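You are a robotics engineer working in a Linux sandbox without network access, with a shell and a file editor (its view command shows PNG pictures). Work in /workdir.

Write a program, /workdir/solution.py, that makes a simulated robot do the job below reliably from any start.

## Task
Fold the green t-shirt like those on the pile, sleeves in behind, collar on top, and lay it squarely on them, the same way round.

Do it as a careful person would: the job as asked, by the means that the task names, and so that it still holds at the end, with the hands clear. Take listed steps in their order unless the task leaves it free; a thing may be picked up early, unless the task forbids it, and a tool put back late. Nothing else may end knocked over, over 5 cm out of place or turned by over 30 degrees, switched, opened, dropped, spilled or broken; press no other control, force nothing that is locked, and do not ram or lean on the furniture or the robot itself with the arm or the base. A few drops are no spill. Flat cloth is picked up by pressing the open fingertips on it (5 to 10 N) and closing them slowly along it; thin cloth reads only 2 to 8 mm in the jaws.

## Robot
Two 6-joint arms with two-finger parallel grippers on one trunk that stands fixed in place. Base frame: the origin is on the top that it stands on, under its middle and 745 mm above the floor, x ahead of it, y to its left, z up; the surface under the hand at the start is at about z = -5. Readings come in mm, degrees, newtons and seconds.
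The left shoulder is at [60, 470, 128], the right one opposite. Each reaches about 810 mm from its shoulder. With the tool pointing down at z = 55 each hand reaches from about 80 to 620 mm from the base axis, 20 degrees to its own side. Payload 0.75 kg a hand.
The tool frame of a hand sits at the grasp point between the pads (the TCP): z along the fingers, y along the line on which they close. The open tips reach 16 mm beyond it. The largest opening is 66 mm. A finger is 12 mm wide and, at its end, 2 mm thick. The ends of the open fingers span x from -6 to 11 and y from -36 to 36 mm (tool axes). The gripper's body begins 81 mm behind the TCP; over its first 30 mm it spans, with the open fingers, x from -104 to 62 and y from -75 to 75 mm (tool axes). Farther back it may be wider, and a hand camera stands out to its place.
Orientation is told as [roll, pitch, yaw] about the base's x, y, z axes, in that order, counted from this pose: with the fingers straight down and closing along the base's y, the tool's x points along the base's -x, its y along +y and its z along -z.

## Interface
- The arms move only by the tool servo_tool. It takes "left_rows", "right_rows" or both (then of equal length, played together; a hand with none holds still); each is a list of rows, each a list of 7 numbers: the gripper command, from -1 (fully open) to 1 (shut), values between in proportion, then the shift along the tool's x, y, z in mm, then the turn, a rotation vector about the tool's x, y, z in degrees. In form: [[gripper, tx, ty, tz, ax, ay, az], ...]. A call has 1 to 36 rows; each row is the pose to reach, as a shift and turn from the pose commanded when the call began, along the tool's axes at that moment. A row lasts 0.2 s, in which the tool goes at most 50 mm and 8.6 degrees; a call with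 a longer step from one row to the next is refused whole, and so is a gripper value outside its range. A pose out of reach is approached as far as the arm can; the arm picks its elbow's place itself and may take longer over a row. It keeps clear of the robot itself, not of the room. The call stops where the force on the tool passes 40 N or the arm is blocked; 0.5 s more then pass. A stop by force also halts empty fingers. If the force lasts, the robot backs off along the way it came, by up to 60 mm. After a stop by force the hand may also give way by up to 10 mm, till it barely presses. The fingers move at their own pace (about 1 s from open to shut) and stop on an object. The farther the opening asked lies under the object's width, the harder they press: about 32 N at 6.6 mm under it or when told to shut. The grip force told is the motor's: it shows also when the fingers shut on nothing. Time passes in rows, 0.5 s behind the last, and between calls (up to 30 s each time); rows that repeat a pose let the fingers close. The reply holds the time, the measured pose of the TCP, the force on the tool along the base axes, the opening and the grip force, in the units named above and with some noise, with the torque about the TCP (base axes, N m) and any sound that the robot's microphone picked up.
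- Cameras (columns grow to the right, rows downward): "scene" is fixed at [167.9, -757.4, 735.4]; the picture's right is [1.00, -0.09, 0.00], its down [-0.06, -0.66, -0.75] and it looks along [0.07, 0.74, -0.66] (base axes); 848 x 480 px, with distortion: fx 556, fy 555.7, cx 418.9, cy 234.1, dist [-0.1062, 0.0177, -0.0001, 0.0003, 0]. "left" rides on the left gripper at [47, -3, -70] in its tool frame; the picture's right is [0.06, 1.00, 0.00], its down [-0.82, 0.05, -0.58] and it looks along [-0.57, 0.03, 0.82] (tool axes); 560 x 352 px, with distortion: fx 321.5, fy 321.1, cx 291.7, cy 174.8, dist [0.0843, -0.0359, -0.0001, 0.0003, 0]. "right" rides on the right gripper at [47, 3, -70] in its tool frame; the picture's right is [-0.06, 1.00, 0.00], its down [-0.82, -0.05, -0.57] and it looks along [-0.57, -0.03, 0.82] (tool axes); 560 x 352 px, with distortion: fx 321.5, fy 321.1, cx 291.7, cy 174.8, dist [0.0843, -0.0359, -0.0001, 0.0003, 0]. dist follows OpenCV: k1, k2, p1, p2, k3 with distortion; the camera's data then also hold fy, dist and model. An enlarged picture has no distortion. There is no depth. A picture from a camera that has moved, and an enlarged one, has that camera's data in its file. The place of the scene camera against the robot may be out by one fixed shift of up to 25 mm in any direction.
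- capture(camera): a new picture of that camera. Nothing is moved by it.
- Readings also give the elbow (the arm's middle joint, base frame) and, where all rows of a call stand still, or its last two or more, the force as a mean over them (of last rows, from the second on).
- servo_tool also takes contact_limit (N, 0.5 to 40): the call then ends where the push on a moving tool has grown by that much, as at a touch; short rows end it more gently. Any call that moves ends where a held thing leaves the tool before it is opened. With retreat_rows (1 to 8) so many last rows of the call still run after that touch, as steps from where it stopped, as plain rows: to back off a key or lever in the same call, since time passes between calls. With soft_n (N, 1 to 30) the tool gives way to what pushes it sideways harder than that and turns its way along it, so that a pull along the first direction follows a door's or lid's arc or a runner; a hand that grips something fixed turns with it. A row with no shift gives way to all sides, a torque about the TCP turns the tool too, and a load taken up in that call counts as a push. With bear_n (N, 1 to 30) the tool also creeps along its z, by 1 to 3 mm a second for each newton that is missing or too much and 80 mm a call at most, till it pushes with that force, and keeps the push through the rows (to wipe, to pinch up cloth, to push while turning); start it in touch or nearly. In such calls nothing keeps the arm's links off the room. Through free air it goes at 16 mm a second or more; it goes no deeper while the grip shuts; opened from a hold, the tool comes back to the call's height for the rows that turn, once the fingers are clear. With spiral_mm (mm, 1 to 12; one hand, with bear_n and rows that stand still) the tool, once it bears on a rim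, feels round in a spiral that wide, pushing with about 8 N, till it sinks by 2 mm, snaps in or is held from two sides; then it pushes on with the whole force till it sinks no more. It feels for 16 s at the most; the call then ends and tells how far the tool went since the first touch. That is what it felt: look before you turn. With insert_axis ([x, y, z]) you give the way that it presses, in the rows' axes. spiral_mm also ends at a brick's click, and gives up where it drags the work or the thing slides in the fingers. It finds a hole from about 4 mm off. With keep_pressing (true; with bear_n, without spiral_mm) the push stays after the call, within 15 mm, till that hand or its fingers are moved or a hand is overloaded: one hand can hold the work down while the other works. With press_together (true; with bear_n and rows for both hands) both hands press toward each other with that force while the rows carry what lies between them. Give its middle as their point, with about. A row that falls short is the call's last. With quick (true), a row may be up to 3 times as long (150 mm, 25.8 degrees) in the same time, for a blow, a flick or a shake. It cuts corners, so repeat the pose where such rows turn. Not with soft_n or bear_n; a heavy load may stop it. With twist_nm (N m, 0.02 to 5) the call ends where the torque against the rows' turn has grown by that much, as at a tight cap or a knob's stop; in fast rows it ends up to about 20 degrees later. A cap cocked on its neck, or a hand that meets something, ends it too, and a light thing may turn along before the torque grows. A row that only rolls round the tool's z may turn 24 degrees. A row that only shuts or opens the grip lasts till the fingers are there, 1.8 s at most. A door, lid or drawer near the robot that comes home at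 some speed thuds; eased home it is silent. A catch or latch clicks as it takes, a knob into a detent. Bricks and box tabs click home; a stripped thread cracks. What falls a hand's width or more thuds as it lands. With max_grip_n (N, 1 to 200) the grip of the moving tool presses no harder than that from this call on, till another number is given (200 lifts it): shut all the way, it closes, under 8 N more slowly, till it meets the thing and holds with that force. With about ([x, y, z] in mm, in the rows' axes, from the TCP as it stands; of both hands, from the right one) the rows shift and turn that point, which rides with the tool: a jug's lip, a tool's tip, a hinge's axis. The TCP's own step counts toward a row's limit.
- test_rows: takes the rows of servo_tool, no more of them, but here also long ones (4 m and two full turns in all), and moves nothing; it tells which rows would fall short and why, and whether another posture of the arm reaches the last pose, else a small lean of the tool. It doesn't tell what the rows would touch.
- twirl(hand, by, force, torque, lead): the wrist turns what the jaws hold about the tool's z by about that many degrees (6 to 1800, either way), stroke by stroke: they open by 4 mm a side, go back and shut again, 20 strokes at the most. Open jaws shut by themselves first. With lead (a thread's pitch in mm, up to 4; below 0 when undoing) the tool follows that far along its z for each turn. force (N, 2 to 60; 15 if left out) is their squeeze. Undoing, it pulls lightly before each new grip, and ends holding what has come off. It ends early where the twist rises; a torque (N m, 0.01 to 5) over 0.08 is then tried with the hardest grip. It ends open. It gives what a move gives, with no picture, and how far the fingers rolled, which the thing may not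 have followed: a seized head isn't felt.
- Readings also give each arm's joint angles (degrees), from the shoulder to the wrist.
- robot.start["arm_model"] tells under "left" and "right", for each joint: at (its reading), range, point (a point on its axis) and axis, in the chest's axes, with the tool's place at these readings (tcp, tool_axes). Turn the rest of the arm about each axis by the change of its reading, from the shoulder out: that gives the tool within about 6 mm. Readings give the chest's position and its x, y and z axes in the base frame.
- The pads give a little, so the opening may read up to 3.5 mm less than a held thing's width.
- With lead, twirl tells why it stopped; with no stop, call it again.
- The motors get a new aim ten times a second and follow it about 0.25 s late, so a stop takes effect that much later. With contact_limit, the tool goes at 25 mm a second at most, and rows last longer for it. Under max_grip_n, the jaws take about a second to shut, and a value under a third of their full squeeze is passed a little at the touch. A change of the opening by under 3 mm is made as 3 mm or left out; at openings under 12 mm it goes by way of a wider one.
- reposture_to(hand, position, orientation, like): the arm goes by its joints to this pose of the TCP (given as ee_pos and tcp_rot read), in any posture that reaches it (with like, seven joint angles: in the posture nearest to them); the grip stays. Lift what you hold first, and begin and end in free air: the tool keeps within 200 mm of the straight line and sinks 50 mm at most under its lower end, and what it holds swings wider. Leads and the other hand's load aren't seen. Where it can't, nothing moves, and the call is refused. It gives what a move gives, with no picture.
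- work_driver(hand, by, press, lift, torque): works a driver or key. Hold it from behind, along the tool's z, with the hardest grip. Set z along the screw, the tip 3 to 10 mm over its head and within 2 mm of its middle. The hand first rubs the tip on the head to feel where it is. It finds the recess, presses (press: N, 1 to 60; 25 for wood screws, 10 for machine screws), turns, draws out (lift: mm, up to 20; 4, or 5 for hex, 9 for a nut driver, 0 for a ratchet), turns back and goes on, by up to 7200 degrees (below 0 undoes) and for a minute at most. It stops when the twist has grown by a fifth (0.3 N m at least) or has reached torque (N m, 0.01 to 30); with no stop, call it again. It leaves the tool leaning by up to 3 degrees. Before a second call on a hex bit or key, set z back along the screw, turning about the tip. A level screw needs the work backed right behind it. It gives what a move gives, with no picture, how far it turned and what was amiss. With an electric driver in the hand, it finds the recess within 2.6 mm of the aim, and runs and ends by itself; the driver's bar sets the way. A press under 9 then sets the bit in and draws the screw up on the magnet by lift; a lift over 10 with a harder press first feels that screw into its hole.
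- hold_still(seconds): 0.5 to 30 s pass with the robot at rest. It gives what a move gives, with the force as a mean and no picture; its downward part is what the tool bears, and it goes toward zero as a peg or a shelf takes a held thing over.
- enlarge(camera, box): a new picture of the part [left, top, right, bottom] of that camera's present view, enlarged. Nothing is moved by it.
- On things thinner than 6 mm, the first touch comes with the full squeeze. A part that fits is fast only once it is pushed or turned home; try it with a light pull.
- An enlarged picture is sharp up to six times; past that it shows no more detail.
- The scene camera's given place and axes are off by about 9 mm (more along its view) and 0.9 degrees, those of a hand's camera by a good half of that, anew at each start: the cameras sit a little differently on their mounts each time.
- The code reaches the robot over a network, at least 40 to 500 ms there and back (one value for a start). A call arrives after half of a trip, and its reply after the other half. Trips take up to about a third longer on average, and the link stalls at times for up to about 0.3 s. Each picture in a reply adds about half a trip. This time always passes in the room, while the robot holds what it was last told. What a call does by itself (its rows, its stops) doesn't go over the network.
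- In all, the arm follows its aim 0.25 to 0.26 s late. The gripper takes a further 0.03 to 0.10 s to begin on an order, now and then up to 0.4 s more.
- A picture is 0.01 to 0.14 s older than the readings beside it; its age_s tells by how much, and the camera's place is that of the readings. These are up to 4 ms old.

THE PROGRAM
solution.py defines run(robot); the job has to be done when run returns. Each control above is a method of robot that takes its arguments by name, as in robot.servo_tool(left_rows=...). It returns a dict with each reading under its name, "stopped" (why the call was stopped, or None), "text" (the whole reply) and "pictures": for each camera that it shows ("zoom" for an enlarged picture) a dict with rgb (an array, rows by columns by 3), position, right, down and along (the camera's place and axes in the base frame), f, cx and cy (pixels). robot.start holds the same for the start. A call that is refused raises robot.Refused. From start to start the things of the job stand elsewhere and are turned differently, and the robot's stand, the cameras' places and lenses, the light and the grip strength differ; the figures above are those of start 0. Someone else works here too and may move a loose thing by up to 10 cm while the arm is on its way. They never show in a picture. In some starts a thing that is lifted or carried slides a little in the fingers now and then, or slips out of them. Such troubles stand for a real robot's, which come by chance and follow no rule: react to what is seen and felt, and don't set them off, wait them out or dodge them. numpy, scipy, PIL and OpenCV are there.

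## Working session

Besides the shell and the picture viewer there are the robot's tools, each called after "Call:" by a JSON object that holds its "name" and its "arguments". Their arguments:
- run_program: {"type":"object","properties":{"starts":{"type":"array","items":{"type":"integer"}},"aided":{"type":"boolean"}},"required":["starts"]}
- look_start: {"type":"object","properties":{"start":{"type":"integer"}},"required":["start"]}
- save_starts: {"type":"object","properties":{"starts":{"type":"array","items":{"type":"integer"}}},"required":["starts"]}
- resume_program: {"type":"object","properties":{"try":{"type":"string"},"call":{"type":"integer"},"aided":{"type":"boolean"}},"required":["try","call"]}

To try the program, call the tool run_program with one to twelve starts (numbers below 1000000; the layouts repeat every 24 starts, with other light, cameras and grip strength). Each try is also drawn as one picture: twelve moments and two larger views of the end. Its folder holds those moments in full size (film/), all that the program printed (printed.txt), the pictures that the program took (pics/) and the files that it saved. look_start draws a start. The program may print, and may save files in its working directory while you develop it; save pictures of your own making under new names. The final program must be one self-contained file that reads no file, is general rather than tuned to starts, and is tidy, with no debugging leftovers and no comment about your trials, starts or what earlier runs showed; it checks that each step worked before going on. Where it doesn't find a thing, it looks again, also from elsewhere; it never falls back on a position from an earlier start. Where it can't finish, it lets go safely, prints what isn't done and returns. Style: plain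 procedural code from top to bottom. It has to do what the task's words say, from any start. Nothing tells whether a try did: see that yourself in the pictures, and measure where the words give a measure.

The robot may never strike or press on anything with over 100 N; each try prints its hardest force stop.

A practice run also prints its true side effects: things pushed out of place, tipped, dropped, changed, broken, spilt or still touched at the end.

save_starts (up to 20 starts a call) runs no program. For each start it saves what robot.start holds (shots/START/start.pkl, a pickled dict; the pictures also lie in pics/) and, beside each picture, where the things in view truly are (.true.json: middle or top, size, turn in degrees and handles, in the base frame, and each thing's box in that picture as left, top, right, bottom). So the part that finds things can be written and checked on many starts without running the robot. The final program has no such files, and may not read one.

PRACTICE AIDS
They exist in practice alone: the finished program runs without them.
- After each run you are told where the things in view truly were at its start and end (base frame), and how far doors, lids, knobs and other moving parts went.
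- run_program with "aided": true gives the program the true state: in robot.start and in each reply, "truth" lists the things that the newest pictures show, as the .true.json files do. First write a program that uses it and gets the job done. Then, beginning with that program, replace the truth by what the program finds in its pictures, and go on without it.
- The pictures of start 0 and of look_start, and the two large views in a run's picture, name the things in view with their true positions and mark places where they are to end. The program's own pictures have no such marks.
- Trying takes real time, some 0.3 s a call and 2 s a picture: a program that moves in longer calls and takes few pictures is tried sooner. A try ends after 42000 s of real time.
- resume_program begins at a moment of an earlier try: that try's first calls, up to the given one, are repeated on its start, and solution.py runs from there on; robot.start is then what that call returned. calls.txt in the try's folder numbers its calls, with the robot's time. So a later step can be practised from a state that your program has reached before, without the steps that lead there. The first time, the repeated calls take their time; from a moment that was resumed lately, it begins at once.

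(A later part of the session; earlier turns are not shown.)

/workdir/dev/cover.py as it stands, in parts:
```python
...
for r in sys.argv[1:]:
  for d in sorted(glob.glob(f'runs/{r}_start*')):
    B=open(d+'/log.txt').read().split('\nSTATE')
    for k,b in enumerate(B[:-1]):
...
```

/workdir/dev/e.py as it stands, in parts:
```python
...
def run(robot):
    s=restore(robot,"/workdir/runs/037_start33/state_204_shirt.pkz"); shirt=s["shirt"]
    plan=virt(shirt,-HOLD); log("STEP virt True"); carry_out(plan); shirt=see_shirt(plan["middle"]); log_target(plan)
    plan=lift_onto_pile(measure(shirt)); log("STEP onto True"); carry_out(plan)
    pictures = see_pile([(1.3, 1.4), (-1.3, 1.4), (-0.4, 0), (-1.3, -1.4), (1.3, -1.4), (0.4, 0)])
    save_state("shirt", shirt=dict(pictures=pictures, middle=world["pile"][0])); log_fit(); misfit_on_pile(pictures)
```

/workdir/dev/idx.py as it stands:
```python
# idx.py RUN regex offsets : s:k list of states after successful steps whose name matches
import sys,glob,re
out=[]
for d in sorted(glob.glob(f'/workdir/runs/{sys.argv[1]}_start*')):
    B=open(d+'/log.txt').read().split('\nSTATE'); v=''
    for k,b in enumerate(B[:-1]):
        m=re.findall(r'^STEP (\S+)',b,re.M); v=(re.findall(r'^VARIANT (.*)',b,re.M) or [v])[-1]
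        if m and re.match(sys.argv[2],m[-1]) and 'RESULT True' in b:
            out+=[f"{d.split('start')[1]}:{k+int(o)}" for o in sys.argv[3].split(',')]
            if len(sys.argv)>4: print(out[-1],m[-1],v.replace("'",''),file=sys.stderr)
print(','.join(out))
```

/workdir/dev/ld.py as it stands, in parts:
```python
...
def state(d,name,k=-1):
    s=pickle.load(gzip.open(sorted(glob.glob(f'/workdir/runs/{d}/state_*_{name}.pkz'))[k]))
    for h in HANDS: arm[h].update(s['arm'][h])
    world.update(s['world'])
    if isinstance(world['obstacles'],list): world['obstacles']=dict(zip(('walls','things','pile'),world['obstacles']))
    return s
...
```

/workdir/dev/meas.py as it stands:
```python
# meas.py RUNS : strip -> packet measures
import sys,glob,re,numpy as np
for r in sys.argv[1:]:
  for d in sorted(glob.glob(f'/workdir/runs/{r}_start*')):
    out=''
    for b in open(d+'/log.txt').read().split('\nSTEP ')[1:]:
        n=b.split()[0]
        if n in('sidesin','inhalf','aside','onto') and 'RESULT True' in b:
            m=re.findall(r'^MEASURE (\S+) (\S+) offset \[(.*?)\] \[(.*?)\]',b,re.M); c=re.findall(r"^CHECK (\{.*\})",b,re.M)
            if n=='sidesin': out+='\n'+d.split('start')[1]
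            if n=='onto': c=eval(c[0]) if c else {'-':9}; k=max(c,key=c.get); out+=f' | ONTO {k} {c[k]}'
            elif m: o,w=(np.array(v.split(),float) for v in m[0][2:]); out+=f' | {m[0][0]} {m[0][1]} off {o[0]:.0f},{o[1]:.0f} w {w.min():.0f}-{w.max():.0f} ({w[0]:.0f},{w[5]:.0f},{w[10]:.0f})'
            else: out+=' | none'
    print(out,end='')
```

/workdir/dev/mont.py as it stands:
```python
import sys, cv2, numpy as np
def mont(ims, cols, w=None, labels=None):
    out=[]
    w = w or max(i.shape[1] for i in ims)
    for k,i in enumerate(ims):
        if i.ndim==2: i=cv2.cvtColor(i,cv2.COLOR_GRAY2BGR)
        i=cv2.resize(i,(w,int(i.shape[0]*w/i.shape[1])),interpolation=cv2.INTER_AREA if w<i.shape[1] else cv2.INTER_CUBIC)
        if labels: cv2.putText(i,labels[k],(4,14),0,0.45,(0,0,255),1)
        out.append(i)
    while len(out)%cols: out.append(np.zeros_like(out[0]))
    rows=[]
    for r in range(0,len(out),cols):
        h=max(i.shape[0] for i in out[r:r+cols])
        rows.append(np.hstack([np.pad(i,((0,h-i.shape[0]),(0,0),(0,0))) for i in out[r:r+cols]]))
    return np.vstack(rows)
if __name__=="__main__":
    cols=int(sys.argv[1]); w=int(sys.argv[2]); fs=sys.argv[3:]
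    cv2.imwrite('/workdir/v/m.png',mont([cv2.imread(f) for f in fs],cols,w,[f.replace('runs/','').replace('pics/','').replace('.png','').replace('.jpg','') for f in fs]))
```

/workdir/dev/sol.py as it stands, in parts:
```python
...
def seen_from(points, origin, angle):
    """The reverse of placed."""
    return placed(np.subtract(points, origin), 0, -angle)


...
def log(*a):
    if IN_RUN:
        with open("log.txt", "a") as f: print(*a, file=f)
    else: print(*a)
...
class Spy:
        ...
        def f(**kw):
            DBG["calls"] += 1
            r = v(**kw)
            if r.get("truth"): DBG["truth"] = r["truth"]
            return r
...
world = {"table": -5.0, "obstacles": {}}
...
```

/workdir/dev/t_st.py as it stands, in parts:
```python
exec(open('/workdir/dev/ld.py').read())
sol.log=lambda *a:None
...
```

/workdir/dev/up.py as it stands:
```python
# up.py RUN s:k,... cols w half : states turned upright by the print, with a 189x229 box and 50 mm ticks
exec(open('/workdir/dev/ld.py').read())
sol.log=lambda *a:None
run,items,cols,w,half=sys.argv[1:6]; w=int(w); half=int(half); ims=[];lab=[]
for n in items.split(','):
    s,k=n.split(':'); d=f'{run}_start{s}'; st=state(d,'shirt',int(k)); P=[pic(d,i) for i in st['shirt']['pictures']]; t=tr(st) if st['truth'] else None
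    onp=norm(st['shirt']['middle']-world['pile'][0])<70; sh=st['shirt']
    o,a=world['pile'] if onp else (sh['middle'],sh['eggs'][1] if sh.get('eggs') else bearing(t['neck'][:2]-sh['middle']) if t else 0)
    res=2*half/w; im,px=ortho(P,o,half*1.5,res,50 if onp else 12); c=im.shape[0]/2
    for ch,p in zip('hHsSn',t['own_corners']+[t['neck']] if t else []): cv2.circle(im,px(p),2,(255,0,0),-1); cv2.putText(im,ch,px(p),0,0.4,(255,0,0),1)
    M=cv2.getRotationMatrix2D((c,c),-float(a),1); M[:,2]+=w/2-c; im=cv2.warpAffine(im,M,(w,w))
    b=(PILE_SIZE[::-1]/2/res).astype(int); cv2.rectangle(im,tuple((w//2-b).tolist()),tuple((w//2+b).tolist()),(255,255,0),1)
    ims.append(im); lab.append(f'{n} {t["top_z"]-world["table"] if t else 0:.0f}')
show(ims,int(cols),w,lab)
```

View /workdir/v/m.png

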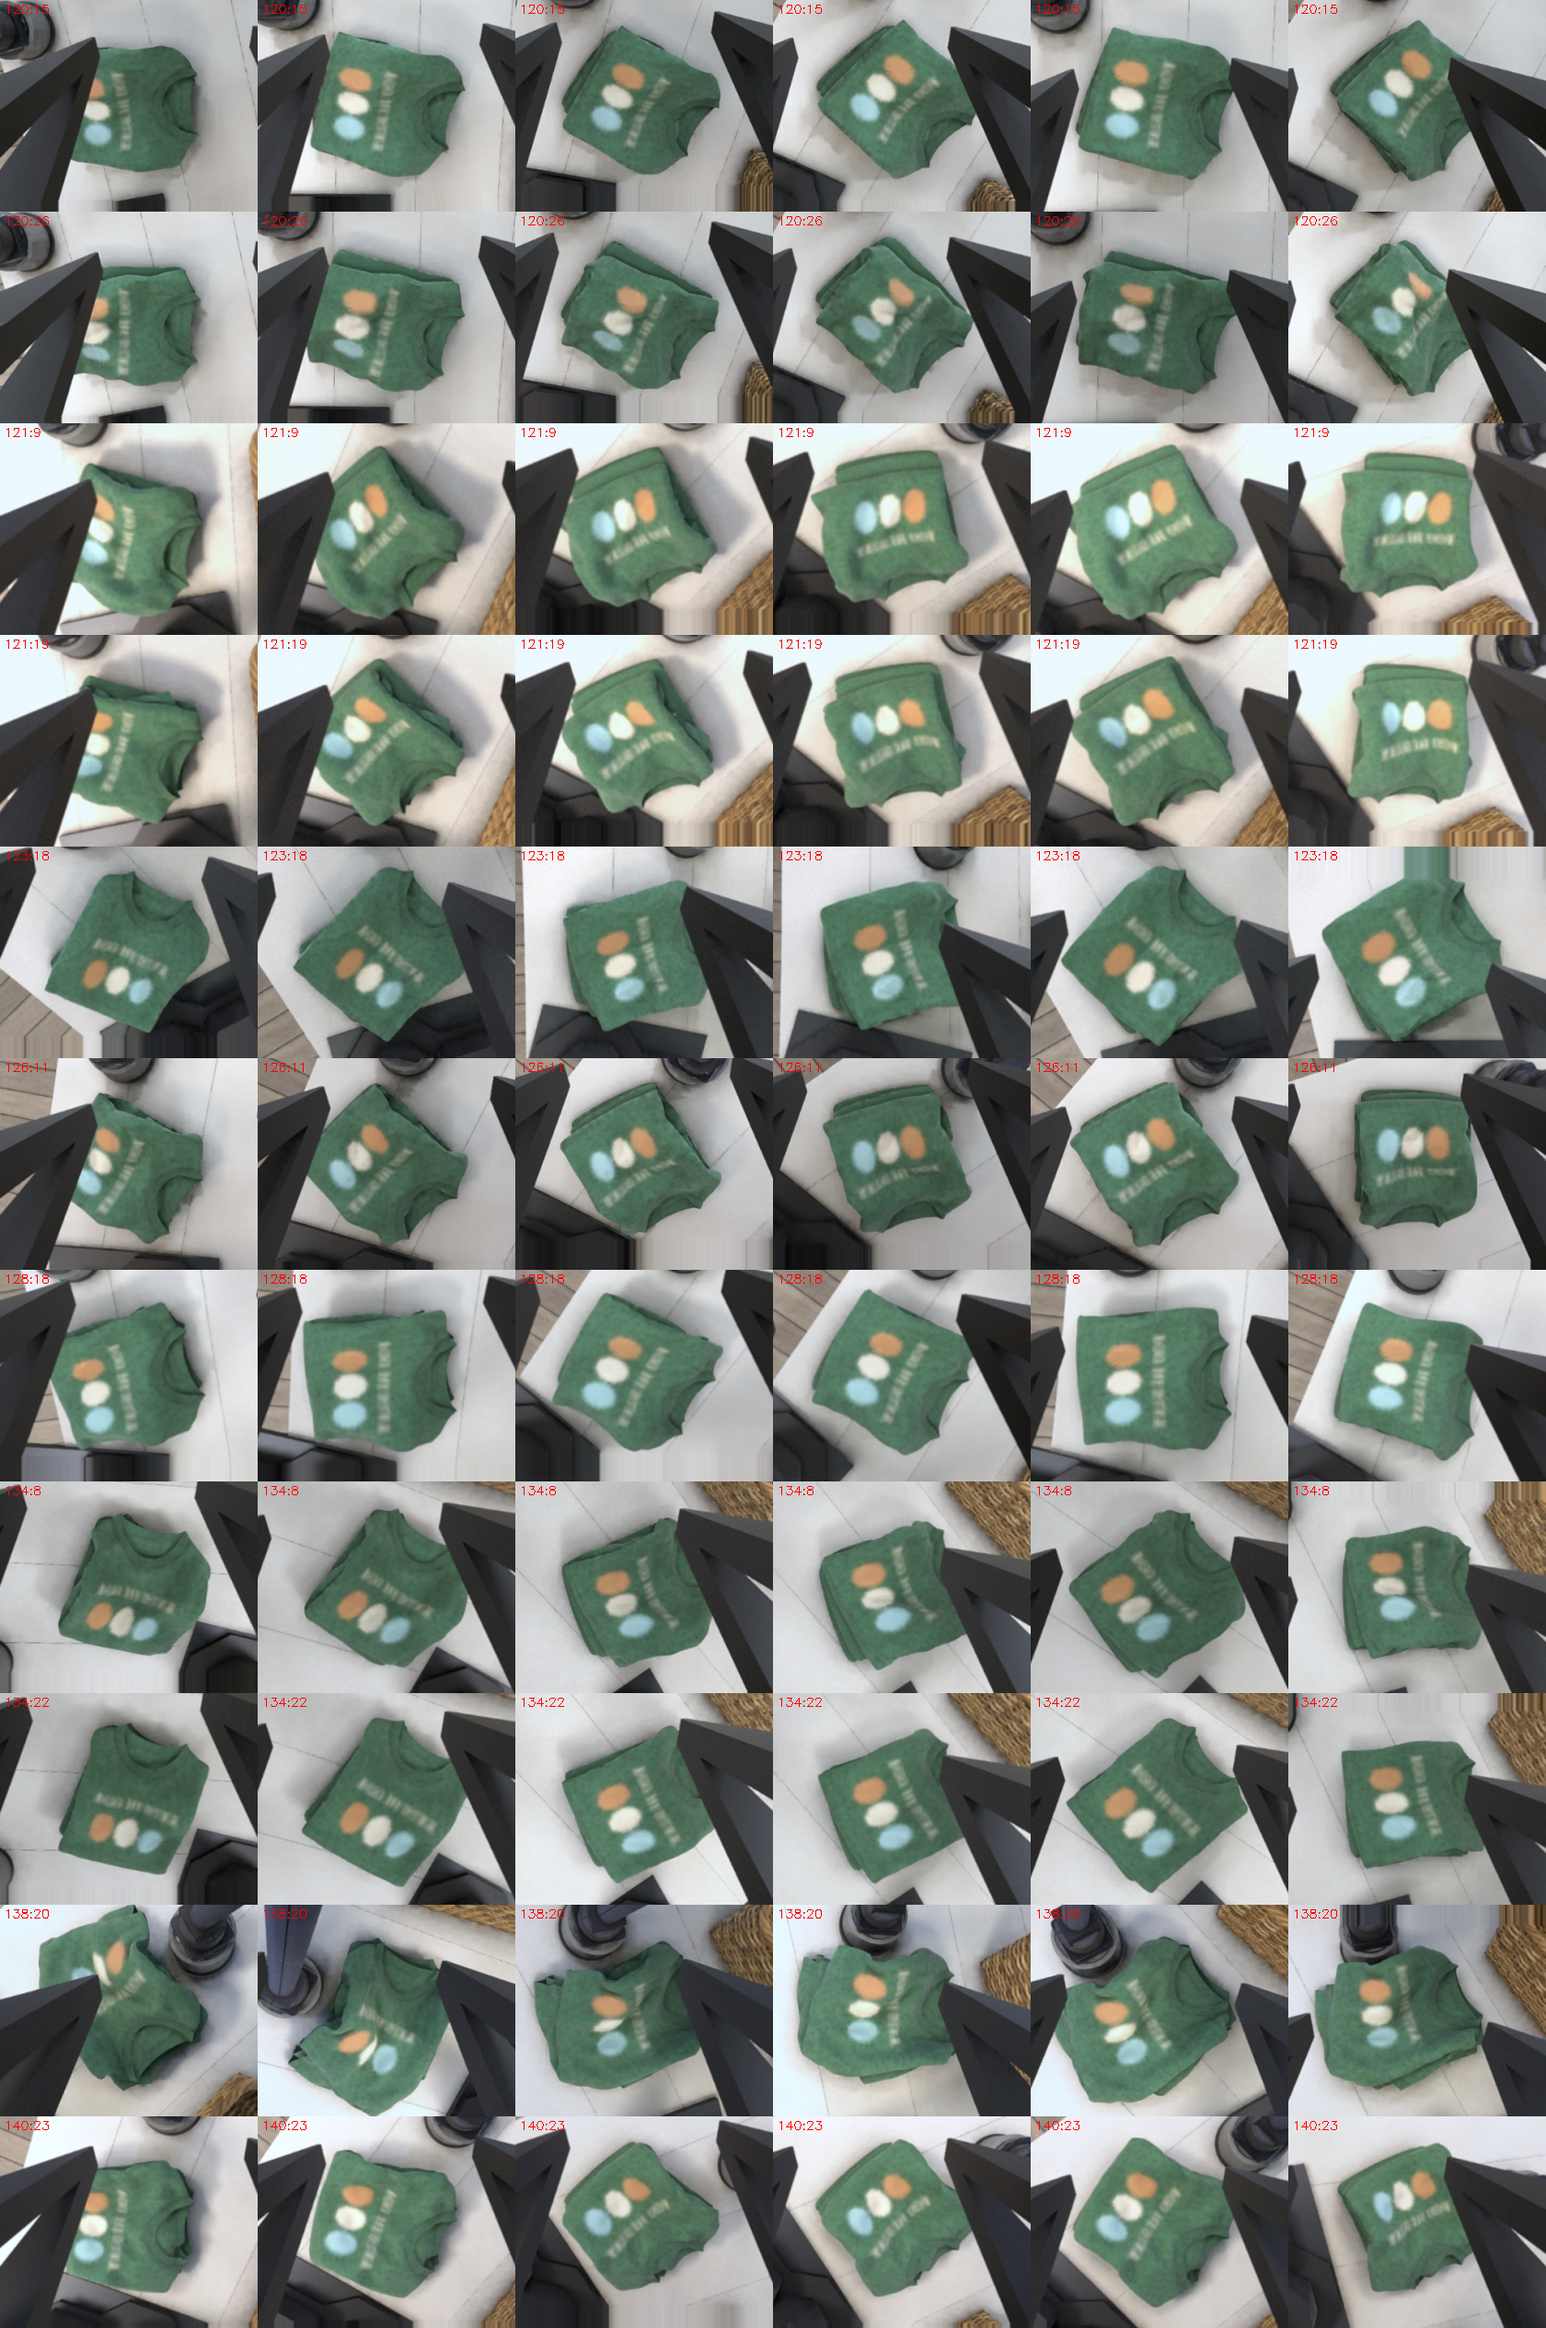

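```bash
cd /workdir && export OMP_NUM_THREADS=1; cat > dev/lays.py <<'E'
exec(open('/workdir/dev/ld.py').read())
import re
for r in sys.argv[1].split(','):
  for d in sorted(glob.glob(f'runs/{r}_start*')):
    B=open(d+'/log.txt').read().split('\nSTATE')
    for k,b in enumerate(B):
        if 'STEP onto' not in b: continue
        state(d[5:],'shirt',k-1); pl=re.findall(r'^PLAN.*',b,re.M)[0]; V={h:(np.array(a.split(),float),np.array(e.split(),float)) for h,a,e in re.findall(r'([lr]) \[(.*?)\] -> \[(.*?)\]',pl)}
        E={h:seen_from(V[h][1][:2],*world['pile']) for h in V}; w=re.findall(r'# ?\d+ pinch t=\S+ (.) .* w (\S+)',b)[-2:]; ms=re.findall(r'^MEASURE (\S+) (\S+) .*\[(.*)\]',b,re.M)[0]; W=np.array(ms[2].split(),float)
        s=f"{d[5:].replace('_start',' ')}:{k} len {int(ms[1])-int(ms[0])} w {W[1]:.0f},{W.max():.0f} hands l{E['l'].round()} r{E['r'].round()} tw {float(re.findall(r'^twist (\S+)',b,re.M)[0]):.0f} grip {' '.join(''.join(x) for x in sorted(w))}"
        t=re.findall(r'^TRUE corners (.*) neck (\[.*?\])',B[k+1],re.M) if k+1<len(B) else []
        if t:
            C=np.array(eval(t[0][0])); f,rr=C[C[:,0]>0],C[C[:,0]<0]; s+=f" | front y {np.sort(f[:,1])} rear y {np.sort(rr[:,1])} x {rr[:,0].mean():.0f} neck {t[0][1]} chk {(re.findall(r'^CHECK.*\} (.*)',B[k+1],re.M) or [''])[0]}"
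        print(re.sub(r'\.(?=\D)','',re.sub(' +',' ',s)))
E
python3 dev/lays.py 044,045; cat dev/t_st.py | head -20;  python3 dev/t_st.py 045.128:18,045.121:9,045.121:19,045.140:23,045.120:26,045.134:8 6 310
```

```text
044 100:7 len 227 w 166,196 hands l[40 55] r[ 40 -51] tw 0 grip l10.1 r11.2 | front y [-98 77] rear y [-86 74] x -104 neck [108 -9] chk [ 4.5 6.5 -5.5]
044 100:38 len 224 w 171,196 hands l[38 55] r[ 38 -50] tw 0 grip l8.5 r11.3 | front y [-92 92] rear y [-102 83] x -99 neck [109 -3] chk [ 8.5 4.5 -5.5]
044 101:10 len 225 w 175,192 hands l[38 48] r[ 38 -53] tw 0 grip l10.2 r8.5 | front y [-63 97] rear y [-90 80] x -102 neck [99 25] chk [6.5 6.5 0.5]
044 103:20 len 218 w 177,202 hands l[35 59] r[ 35 -54] tw 0 grip l12.2 r7.8 | front y [-78 99] rear y [-88 84] x -98 neck [105 3] chk [14.5 -3.5 0.5]
044 105:12 len 225 w 178,196 hands l[39 55] r[ 39 -51] tw 0 grip l8.2 r9.2 | front y [-86 98] rear y [-97 85] x -98 neck [111 20] chk [ 4.5 2.5 -1.5]
044 109:27 len 235 w 181,200 hands l[44 54] r[ 44 -55] tw 30 grip l8.3 r8.3 | front y [-98 100] rear y [-110 86] x -104 neck [114 14] chk [ 0.5 2.5 -11.5]
044 111:13 len 230 w 184,206 hands l[41 61] r[ 41 -53] tw 20 grip l7.6 r10.2 | front y [-104 89] rear y [-100 60] x -104 neck [104 -20] chk [ 0.5 2.5 -7.5]
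044 116:24 len 238 w 177,194 hands l[45 53] r[ 45 -51] tw 85 grip l6.6 r7.7 | front y [-79 82] rear y [-107 73] x -104 neck [ 97 -15] chk [-23.5 -1.5 -9.5]
044 98:17 len 241 w 173,193 hands l[47 49] r[ 47 -49] tw 20 grip l6.3 r5.0
044 98:18 len 241 w 179,181 hands l[37 39] r[ 37 -43] tw 20 grip l6.6 r6.3 | front y [-63 66] rear y [-74 115] x -125 neck [106 33] chk [-41.5 -33.5 14.5]
044 98:31 len 232 w 173,200 hands l[42 54] r[ 42 -55] tw 20 grip l7.9 r10.0 | front y [-102 93] rear y [-106 82] x -100 neck [117 -1] chk [ 6.5 4.5 -7.5]
045 120:15 len 223 w 180,201 hands l[35 56] r[ 35 -54] tw 0 grip l10.6 r10.6 | front y [-93 91] rear y [-92 94] x -98 neck [103 16] chk [ 2.5 -5.5 -1.5]
045 120:26 len 224 w 159,181 hands l[35 44] r[ 35 -42] tw 0 grip l7.7 r9.6 | front y [-62 89] rear y [-100 54] x -100 neck [105 -8] chk [-7.5 18.5 -3.5]
045 121:9 len 222 w 195,212 hands l[35 48] r[ 35 -73] tw 55 grip l10.9 r9.8 | front y [-98 92] rear y [-123 81] x -82 neck [104 -2] chk [ 8.5 10.5 -25.5]
045 121:19 len 221 w 165,179 hands l[-20 33] r[-20 -49] tw 20 grip l9.0 r10.1 | front y [-103 83] rear y [-106 61] x -86 neck [96 -5] chk [ 6.5 10.5 -13.5]
045 123:18 len 227 w 189,207 hands l[ 34 -56] r[34 57] tw 30 grip l8.4 r9.4 | front y [-105 96] rear y [-94 90] x -102 neck [112 10] chk [ 2.5 0.5 -7.5]
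045 126:11 len 224 w 175,195 hands l[35 46] r[ 35 -58] tw 10 grip l9.5 r9.9 | front y [-90 98] rear y [-99 80] x -95 neck [107 -11] chk [12.5 8.5 -1.5]
045 128:17 len 222 w 159,202 hands l[35 57] r[ 35 -55] tw 10 grip l9.0 r5.6
045 128:18 len 229 w 169,199 hands l[24 51] r[ 24 -52] tw 20 grip l9.0 r9.5 | front y [-112 96] rear y [-92 91] x -108 neck [94 -8] chk [ 2.5 4.5 -9.5]
045 128:34 len 236 w 190,205 hands l[32 58] r[ 32 -56] tw 20 grip l6.4 r10.1
045 131:27 len 225 w 162,187 hands l[35 46] r[ 35 -45] tw 10 grip l6.8 r11.2
045 134:8 len 225 w 182,200 hands l[35 53] r[ 35 -56] tw 10 grip l8.2 r13.0 | front y [-99 87] rear y [-105 84] x -90 neck [101 8] chk [ 8.5 10.5 -11.5]
045 134:22 len 223 w 176,188 hands l[35 48] r[ 35 -48] tw 10 grip l11.0 r13.8 | front y [-88 97] rear y [-108 71] x -100 neck [100 10] chk [ 0.5 6.5 -9.5]
045 138:20 len 224 w 170,201 hands l[ 11 -67] r[11 43] tw 20 grip l9.0 r8.7 | front y [-93 72] rear y [-39 119] x -149 neck [86 -3] chk 
045 140:23 len 214 w 184,211 hands l[-39 48] r[-39 -49] tw 20 grip l8.3 r8.5 | front y [-120 91] rear y [-83 90] x -97 neck [ 97 -12] chk [ 6.5 0.5 -17.5]
045 143:19 len 227 w 177,207 hands l[-18 39] r[-18 -59] tw 30 grip l10.8 r6.5
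exec(open('/workdir/dev/ld.py').read())
sol.log=lambda *a:None
ims=[];lab=[]
for n in sys.argv[1].split(','):
    r,s,k=n.replace('.',':').split(':'); d=f'{r}_start{s}'; st=state(d,'shirt',int(k)); P=[pic(d,i) for i in st['shirt']['pictures']]; sh=st['shirt']
    onp='eggs' not in sh; fr=world['pile'] if onp else (sh['middle'],sh['eggs'][1])
    u=np.mgrid[150:-150:-2.,130:-130:-2.].transpose(1,2,0); h=relief(P,placed(u,*fr))
    im=cv2.applyColorMap(np.uint8(np.minimum((h+41*(not onp))*2.3,255)),cv2.COLORMAP_TURBO)[...,::-1].copy(); im[h==0]=0
    cv2.rectangle(im,(65-47,75-57),(65+47,75+57),(255,255,255),1)
    for q in seen_from(np.array(tr(st)['corners'])[:,:2],*fr) if st['truth'] else (): cv2.circle(im,(int(65-q[1]/2),int(75-q[0]/2)),2,(255,0,255),-1)
    ims.append(im); lab.append(n)
show(ims,int(sys.argv[2]),int(sys.argv[3]),lab)
```

View /workdir/v/m.png

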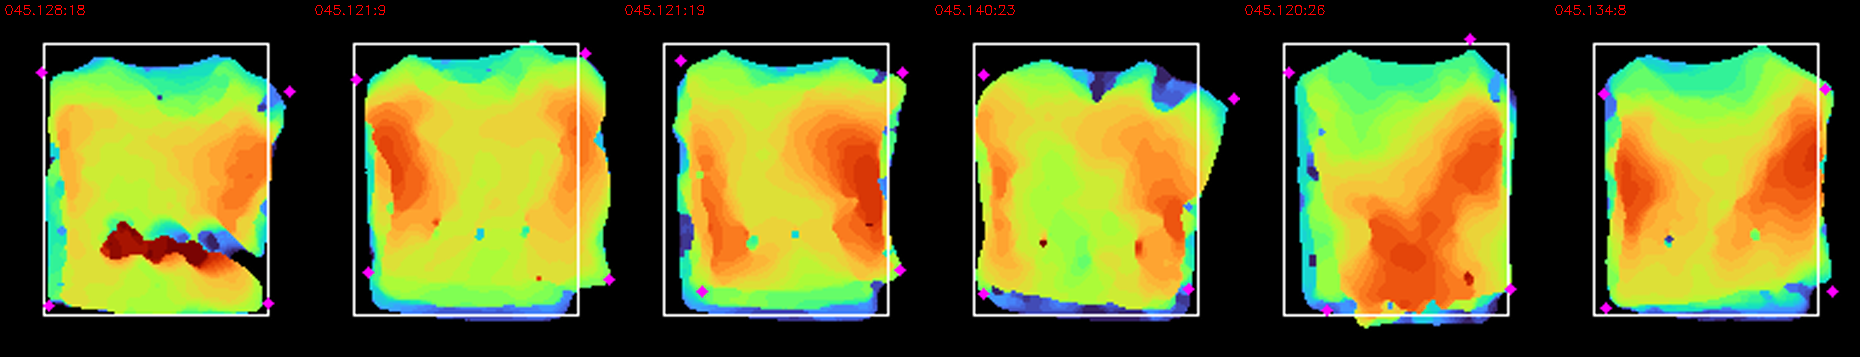

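```bash
cd /workdir && export OMP_NUM_THREADS=1; python3 dev/meas.py 045 | cut -c1-200; L=$(python3 dev/idx.py 045 'inhalf|aside' 0); echo $L; python3 dev/up.py 045 $L,128:17,128:34,131:27,143:19 8 235 170
```

```text
120 | -270 164 off -4,-6 w 138-155 (152,152,139)
120 | -264 172 off 2,-2 w 167-180 (180,178,170) | -60 163 off 4,-2 w 179-201 (179,187,200) | ONTO askew 0.66
120 | -263 173 off -10,-12 w 166-173 (166,173,167) | -58 166 off -13,-18 w 174-209 (176,185,204)
120 | -258 171 off 0,-0 w 156-171 (156,158,168) | -60 164 off -4,-0 w 159-181 (160,166,177) | ONTO falls short 0.93
121 | -270 172 off -10,-10 w 173-192 (186,191,183) | -60 165 off -12,-0 w 194-208 (194,197,208) | -57 165 off -13,-8 w 190-212 (190,203,209) | ONTO sticks out 1.96
121 | -271 164 off -8,-14 w 159-174 (174,167,161) | -65 156 off -7,-10 w 165-179 (165,172,178) | ONTO sticks out 1.04
123 | -266 172 off 5,-2 w 168-177 (171,177,170) | -61 166 off 5,-7 w 185-207 (185,194,207) | ONTO sticks out 0.58
126 | -265 165 off 4,15 w 159-176 (173,163,173) | -68 159 off 6,8 w 173-195 (173,176,190) | -66 158 off 7,12 w 173-195 (173,183,190) | ONTO off the middle 0.67
128 | none
128 | -263 165 off 4,-9 w 155-179 (155,163,173) | -64 158 off 9,9 w 159-202 (163,185,202) | ONTO lumpy 1.44
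128 | -260 165 off 2,-6 w 161-181 (161,180,166) | -62 174 off 2,11 w 190-205 (191,199,203)
131 | -265 163 off 2,-6 w 165-169 (167,166,167) | -66 157 off -2,-1 w 171-205 (171,194,204) | -68 162 off -5,-2 w 171-213 (171,197,208)
131 | -268 169 off 6,0 w 155-165 (165,159,156) | -62 165 off 7,17 w 158-179 (159,169,168)
131 | -266 167 off 8,8 w 153-162 (156,157,159) | -64 158 off 8,4 w 158-185 (158,173,183) | -66 159 off 5,2 w 160-187 (160,177,182)
120:14,120:21,120:25,121:7,121:8,121:18,123:17,126:9,126:10,128:16,128:33,131:11,131:12,131:16,131:24,131:26,132:9,134:7,134:21,138:11,138:19,140:22,143:8,143:18Traceback (most recent call last):
  File "/workdir/dev/meas.py", line 12, in <module>
    elif m: o,w=(np.array(v.split(),float) for v in m[0][2:]); out+=f' | {m[0][0]} {m[0][1]} off {o[0]:.0f},{o[1]:.0f} w {w.min():.0f}-{w.max():.0f} ({w[0]:.0f},{w[5]:.0f},{w[10]:.0f})'
                                                                                                                                                                             ~^^^^
IndexError: index 10 is out of bounds for axis 0 with size 9
```

View /workdir/v/m.png

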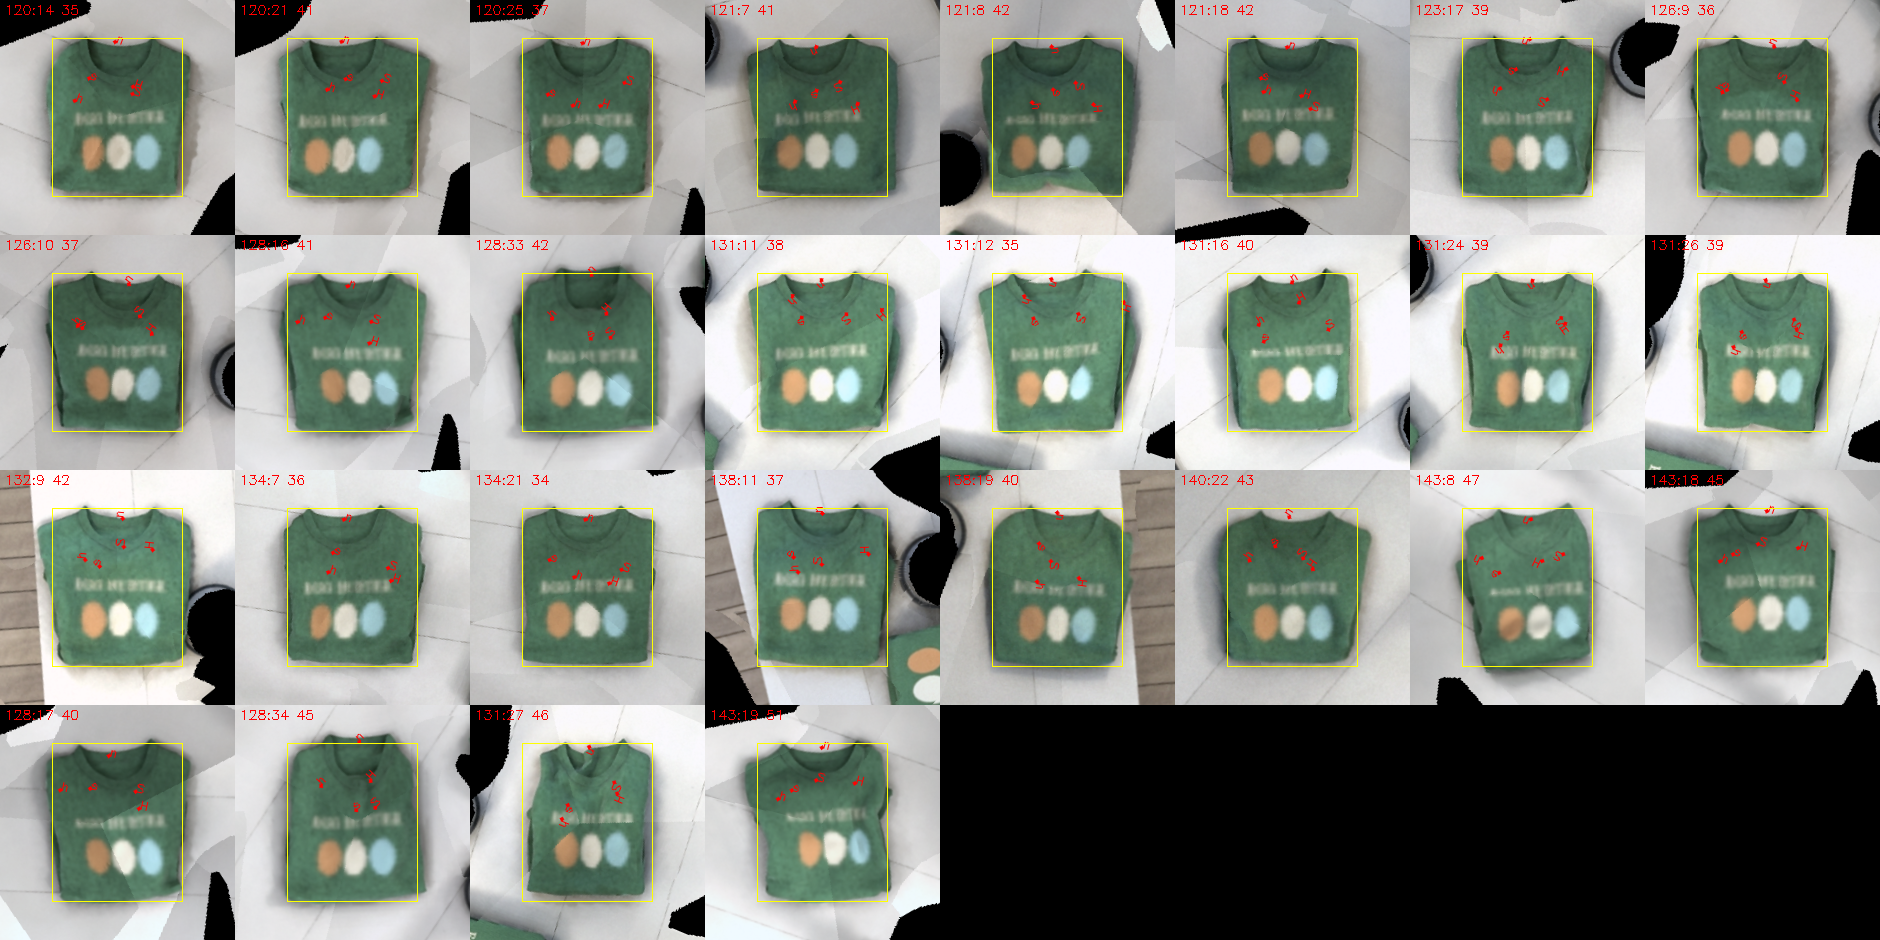

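```bash
cd /workdir && export OMP_NUM_THREADS=1; for d in runs/041_start* runs/042_start* runs/038_start* runs/039_start* runs/040_start*; do awk -v d=${d#runs/} '/^STEP/{on=($2=="onto")} on&&/ pinch t=/{for(i=1;i<=NF;i++) if($i=="w") a[$4]=$(i+1)} on&&/ play t=/{for(i=1;i<=NF;i++) if($i=="w"&&$(i+1)<20) b[$4]=$(i+1)} /^TRUE/{print d,"l",a["l"],b["l"],"r",a["r"],b["r"],$0}' $d/log.txt | cut -c1-150; done; sed -i 's/{w\[5\]:.0f},{w\[10\]:.0f}/{w[-7]:.0f},{w[-2]:.0f}/' dev/meas.py; python3 dev/meas.py 045 | tail -12 | cut -c1-200; awk '/^STEP/{on=($2=="onto")} on' runs/045_start143/log.txt | grep -E 'pinch|play' | cut -c1-130;  awk '/^STEP/{on=($2=="onto")} on' runs/045_start131/log.txt | grep -E 'pinch|play' | cut -c1-130; awk '/^STEP/{on=($2=="onto")} on' runs/045_start138/log.txt | grep -E 'pinch|play|PLAN' | cut -c1-190
```

```text
041_start48 l 8.8 7.6 r 9.6 8.8 TRUE corners [[73.0, 112.0], [-111.0, 71.0], [-74.0, -107.0], [126.0, -44.0]] neck [107.   4.] top 53.0 pile [165.0, -
041_start49 l 8.6 8.0 r 13.0 11.8 TRUE corners [[87.0, 89.0], [-98.0, 76.0], [-102.0, -105.0], [82.0, -102.0]] neck [112.   6.] top 46.0 pile [45.0, -
041_start58 l 9.5 8.5 r 12.2 11.0 TRUE corners [[100.0, 73.0], [-93.0, 77.0], [-92.0, -90.0], [101.0, -89.0]] neck [103. -17.] top 49.0 pile [118.0, -
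041_start62 l 6.8 6.1 r 9.4 8.2 TRUE corners [[92.0, 66.0], [-110.0, 69.0], [-100.0, -110.0], [96.0, -98.0]] neck [106. -10.] top 51.0 pile [215.0, -2
041_start64 l 8.8 8.6 r 9.2 8.8 TRUE corners [[105.0, -90.0], [110.0, 80.0], [-73.0, 84.0], [-79.0, -90.0]] neck [113.  -5.] top 57.0 pile [37.0, -198
041_start65 l 13.0 12.3 r 8.8 8.0 TRUE corners [[112.0, 58.0], [-97.0, 81.0], [-100.0, -90.0], [86.0, -97.0]] neck [106.   9.] top 45.0 pile [188.0, -
041_start70 l 11.6 10.5 r 8.2 7.5 TRUE corners [[112.0, -57.0], [93.0, 115.0], [-82.0, 110.0], [-93.0, -60.0]] neck [120.  31.] top 57.0 pile [76.0, -
042_start33 l   r   TRUE target [[52, 112], [-104, 72], [-102, -113], [88, -118]] [[59, 97], [48, -76], [25, 18], [51, -53]] [104, -22] 51
038_start33 l   r   TRUE [[275.0, 157.0, 69.0], [176.0, 37.0, 43.0], [223.0, 108.0, 33.0], [204.0, 54.0, 44.0]]
039_start33 l   r   TRUE own [[70.0, 132.0], [38.0, -77.0], [11.0, 21.0], [45.0, -20.0]]
039_start33 l   r   TRUE corners [[99.0, -84.0], [71.0, 133.0], [-110.0, 98.0], [-97.0, -88.0]] neck [111.  13.] top 44.0 pile [165.0, -208.0, 29.0] -
039_start33 l   r   TRUE misfit 38.24418333969177
040_start33 l   r   TRUE held [[63.0, 77.0], [20.0, -47.0], [19.0, 21.0], [44.0, -55.0]]
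040_start33 l   r   TRUE own [[70.0, 96.0], [18.0, -49.0], [21.0, 19.0], [43.0, -55.0]]
040_start33 l   r   TRUE corners [[66.0, 103.0], [-98.0, 101.0], [-104.0, -89.0], [95.0, -102.0]] neck [103. -20.] top 48.0 pile [165.0, -208.0, 29.0]
040_start33 l   r   TRUE misfit 16.258603525775584
131 | -265 163 off 2,-6 w 165-169 (167,166,167) | -66 157 off -2,-1 w 171-205 (171,194,204) | -68 162 off -5,-2 w 171-213 (171,197,208)
131 | -268 169 off 6,0 w 155-165 (165,159,156) | -62 165 off 7,17 w 158-179 (159,169,168)
131 | -266 167 off 8,8 w 153-162 (156,157,159) | -64 158 off 8,4 w 158-185 (158,173,183) | -66 159 off 5,2 w 160-187 (160,177,182)
132 | -266 163 off -8,0 w 172-177 (177,174,175) | -66 157 off 2,9 w 179-211 (179,191,210)
134 | -269 168 off -0,3 w 169-178 (173,173,178) | -60 165 off -9,-14 w 181-200 (181,185,194) | ONTO sticks out 0.88
134 | -266 170 off 1,-0 w 167-180 (180,173,169) | -61 162 off -0,-4 w 173-188 (175,177,185) | ONTO sticks out 0.73
138 | -270 160 off -3,-4 w 161-176 (176,174,164) | -72 153 off -5,-14 w 168-198 (174,186,176)
138 | -264 168 off 4,3 w 148-173 (173,171,161) | -58 166 off -1,-7 w 170-201 (172,194,195) | ONTO - 9
140 | none
140 | -269 166 off 8,10 w 166-173 (166,171,171) | -55 159 off 3,-4 w 182-211 (182,192,210) | ONTO sticks out 1.65
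143 | -255 167 off 10,4 w 145-160 (156,149,160) | -64 169 off 13,26 w 155-186 (155,171,173)
143 | -279 154 off 11,16 w 171-193 (193,177,183) | -75 152 off 11,18 w 175-207 (175,192,198)
  #519 play t=1199.3 r [231.1  52.6  19.8] err [ 5.  -0.5  3.8] F [0.1, -0.9, 6.1] w 66.0 g 0.1 real 1
  #519 play t=1199.3 l [180.7 219.3  29.6] err [ 0.1  0.8 -0.6] F [0.3, 3.9, 9.5] w 65.5 g 0.1 real 1
  #520 pinch t=1203.3 r [220.8  77.6   6.2] err [-2.   5.8  8.7] F [-0.4, 3.9, 6.2] w 6.5 g 17.8 real 91
  #520 pinch t=1203.3 l [192.4 191.1   7.1] err [ 4.4 -5.9  6.2] F [-0.2, -1.5, 11.4] w 10.8 g 22.6 real 91
  #521 play t=1209.0 r [220.8  77.6   6.2] err [-4.6 10.3 17.9] F [-0.8, 1.3, 10.5] w 64.0 g 0.1 real 140
  #521 play t=1209.0 l [192.4 191.1   7.1] err [ 13.7 -16.6  20.6] F [4.1, -10.1, 25.5] w 60.5 g 0.0 real 140
  #522 play t=1210.4 r [217.7  59.5  69.9] err [-0.7  0.7 -7.7] F [2.7, 7.5, -1.9] w 65.5 g 0.0 real 27
  #524 play t=1215.3 l [197.7 214.   65.7] err [ 2.7 -1.6 -0.4] F [3.3, -2.3, -2.1] w 66.0 g 0.0 real 17
  #538 play t=1240.3 l [262.  182.6 348.8] err [-0.4 -0.8 -1.3] F [2.3, -4.7, 4.6] w 66.0 g 0.2 real 4
  #538 play t=1240.3 r [   7.1 -326.2  263.8] err [-1.5  0.3 -0.2] F [-1.1, -0.6, 2.8] w 65.5 g 0.1 real 4
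  #752 play t=1544.6 r [266.9 109.8  17.7] err [-0.4 -0.9  5.2] F [-4.9, -9.8, 10.0] w 64.8 g 0.0 real 14
  #752 play t=1544.6 l [117.9  74.   21.7] err [-2.5 -1.1  4.6] F [-2.2, 9.2, 15.1] w 64.4 g 0.1 real 14
  #753 pinch t=1547.9 r [244.4 101.3  11.6] err [-11.2   2.7   4.6] F [-7.6, -10.5, 6.6] w 11.2 g 33.1 real 94
  #753 pinch t=1547.9 l [140.4  82.6  15.1] err [8.3 3.2 1.7] F [3.2, 6.0, 6.3] w 6.8 g 23.2 real 94
  #754 play t=1549.5 r [244.4 101.3  11.6] err [-12.5   3.8  11.9] F [-6.1, -10.2, 12.8] w 63.7 g 0.1 real 54
  #754 play t=1549.5 l [140.4  82.6  15.1] err [15.2  3.5 10.6] F [3.6, 20.8, 23.6] w 62.6 g 0.1 real 54
  #755 play t=1550.6 r [260.7  84.6  70.4] err [ 5.  -0.9 -9.8] F [6.6, 8.2, -2.1] w 65.9 g 0.1 real 26
  #757 play t=1554.1 l [124.1  99.3  73.9] err [ 0.  -1.1 -3.2] F [-0.3, -4.7, -2.5] w 65.9 g 0.0 real 20
  #770 play t=1575.9 l [205.9 120.3 350.4] err [ 2.7 -2.1  0.1] F [1.9, -3.8, 4.7] w 65.9 g 0.1 real 4
  #770 play t=1575.9 r [   6.8 -326.5  262.2] err [ 0.4 -0.7  0.4] F [-1.6, -0.5, 2.1] w 65.9 g 0.2 real 4
PLAN l [259.  -28.    2.3 365.2 -40.9 -13.8] -> [-61.4 215.4  76.  460.8   9.9 -24.9] r [150.1 -38.    6.8 200.2  19.7  39.2] -> [-40.8 108.   76.  295.8 -42.4  -4.2]
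  #597 play t=1264.2 l [300.1 -24.2  22.3] err [ 4.5  4.4 -1.4] F [1.0, -1.2, 0.5] w 65.8 g 0.2 real 8
  #597 play t=1264.2 r [119.5 -48.2  19. ] err [-3.4  1.1  5.4] F [-0.8, -11.7, 16.4] w 65.3 g 0.0 real 8
  #598 pinch t=1267.3 l [269.7 -27.   -1.2] err [38.3 15.3  3. ] F [11.6, 3.1, 8.5] w 9.0 g 32.0 real 44
  #598 pinch t=1267.3 r [144.  -45.9  11.6] err [8.  3.5 7.2] F [3.3, -1.5, 7.3] w 8.7 g 27.6 real 44
  #599 play t=1274.5 l [-61.6 222.6  81.5] err [-0.4 -0.1 -0.2] F [4.1, 2.7, -0.4] w 3.5 g 33.2 real 138
  #599 play t=1274.5 r [-31.7 108.1  80.4] err [ 4.   1.4 -3.4] F [-0.3, -7.7, 0.4] w 7.6 g 24.1 real 138
  #600 play t=1276.1 l [-66.8 249.7 124. ] err [-1.   0.7 -0.2] F [0.0, -0.6, -4.4] w 26.5 g 0.0 real 24
  #600 play t=1276.1 r [-23.3  82.2 119.9] err [  2.2   1.7 -15.6] F [2.2, 15.6, -1.0] w 25.8 g 0.0 real 24
```

```bash
cd /workdir && export OMP_NUM_THREADS=1; for v in 032 034 041 043 045; do grep -A1 -h '^SIDES_WAYS' dev/src_$v/i_fold.py | tr -d '\n' | tr -s ' '; echo; grep -h '^SIDE_FOLD' dev/src_$v/*.py | cut -c1-70; done; for r in 037 041 044 045; do python3 dev/meas.py $r 2>/dev/null | python3 -c "
import sys,re,numpy as np
R=[];P=[]
for l in sys.stdin:
    m=re.findall(r'\| (-?\d+) (\d+) off (\S+),(\S+) w \S+ \((\d+),(\d+),(\d+)\)',l)
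    if m and int(m[0][0])<-235: R.append(np.array(m[0],float))
    if len(m)>1: P.append(np.array(m[1],float))
print($r,len(R),np.median(R,0),np.std(R,0).round(),np.median(P,0),np.std(P,0).round())"; done; python3 dev/seq.py 045 126:15-30,140:5-16,120:6-7,128:4-5 8 235
```

```text
SIDE_FOLD = 74.0  # from the middle line to the pinches for a side's f
SIDES_WAYS = np.array([[(-37, 330), (-140, 220), (-184, 166), (-96, 100), (-32, 42), (0, 16)], [(-55, 330), (-158, 220), (-188, 166), (-98, 100), (-32, 42), (0, 16)]])
SIDE_FOLD = np.array([(16, 92), (388, 84)], float)  # the pinches for 
SIDES_WAYS = np.array([[(-28, 322), (-131, 210), (-174, 156), (-91, 94), (-30, 40), (0, 16)], [(-42, 322), (-145, 207), (-175, 153), (-91, 93), (-30, 40), (0, 16)]])
SIDE_FOLD = np.array([(16, 84), (388, 76)], float)  # the pinches for 
SIDES_WAYS = np.array([[(-37, 326), (-140, 217), (-184, 164), (-96, 99), (-32, 42), (0, 16)], [(-48, 326), (-151, 211), (-181, 158), (-94, 96), (-31, 41), (0, 16)]])
SIDE_FOLD = np.array([(16, 90), (388, 78)], float)  # the pinches for 
SIDES_WAYS = np.array([[(-25, 326), (-132, 213), (-175, 157), (-91, 95), (-30, 40), (0, 16)], [(-48, 326), (-151, 211), (-181, 158), (-94, 96), (-31, 41), (0, 16)]])
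SIDE_FOLD = np.array([(16, 85), (386, 85)], float)  # the pinches for   File "<string>", line 8
    print(037,len(R),np.median(R,0),np.std(R,0).round(),np.median(P,0),np.std(P,0).round())
          ^
SyntaxError: leading zeros in decimal integer literals are not permitted; use an 0o prefix for octal integers
  File "<string>", line 8
    print(041,len(R),np.median(R,0),np.std(R,0).round(),np.median(P,0),np.std(P,0).round())
          ^
SyntaxError: leading zeros in decimal integer literals are not permitted; use an 0o prefix for octal integers
  File "<string>", line 8
    print(044,len(R),np.median(R,0),np.std(R,0).round(),np.median(P,0),np.std(P,0).round())
          ^
SyntaxError: leading zeros in decimal integer literals are not permitted; use an 0o prefix for octal integers
  File "<string>", line 8
    print(045,len(R),np.median(R,0),np.std(R,0).round(),np.median(P,0),np.std(P,0).round())
          ^
SyntaxError: leading zeros in decimal integer literals are not permitted; use an 0o prefix for octal integers
```

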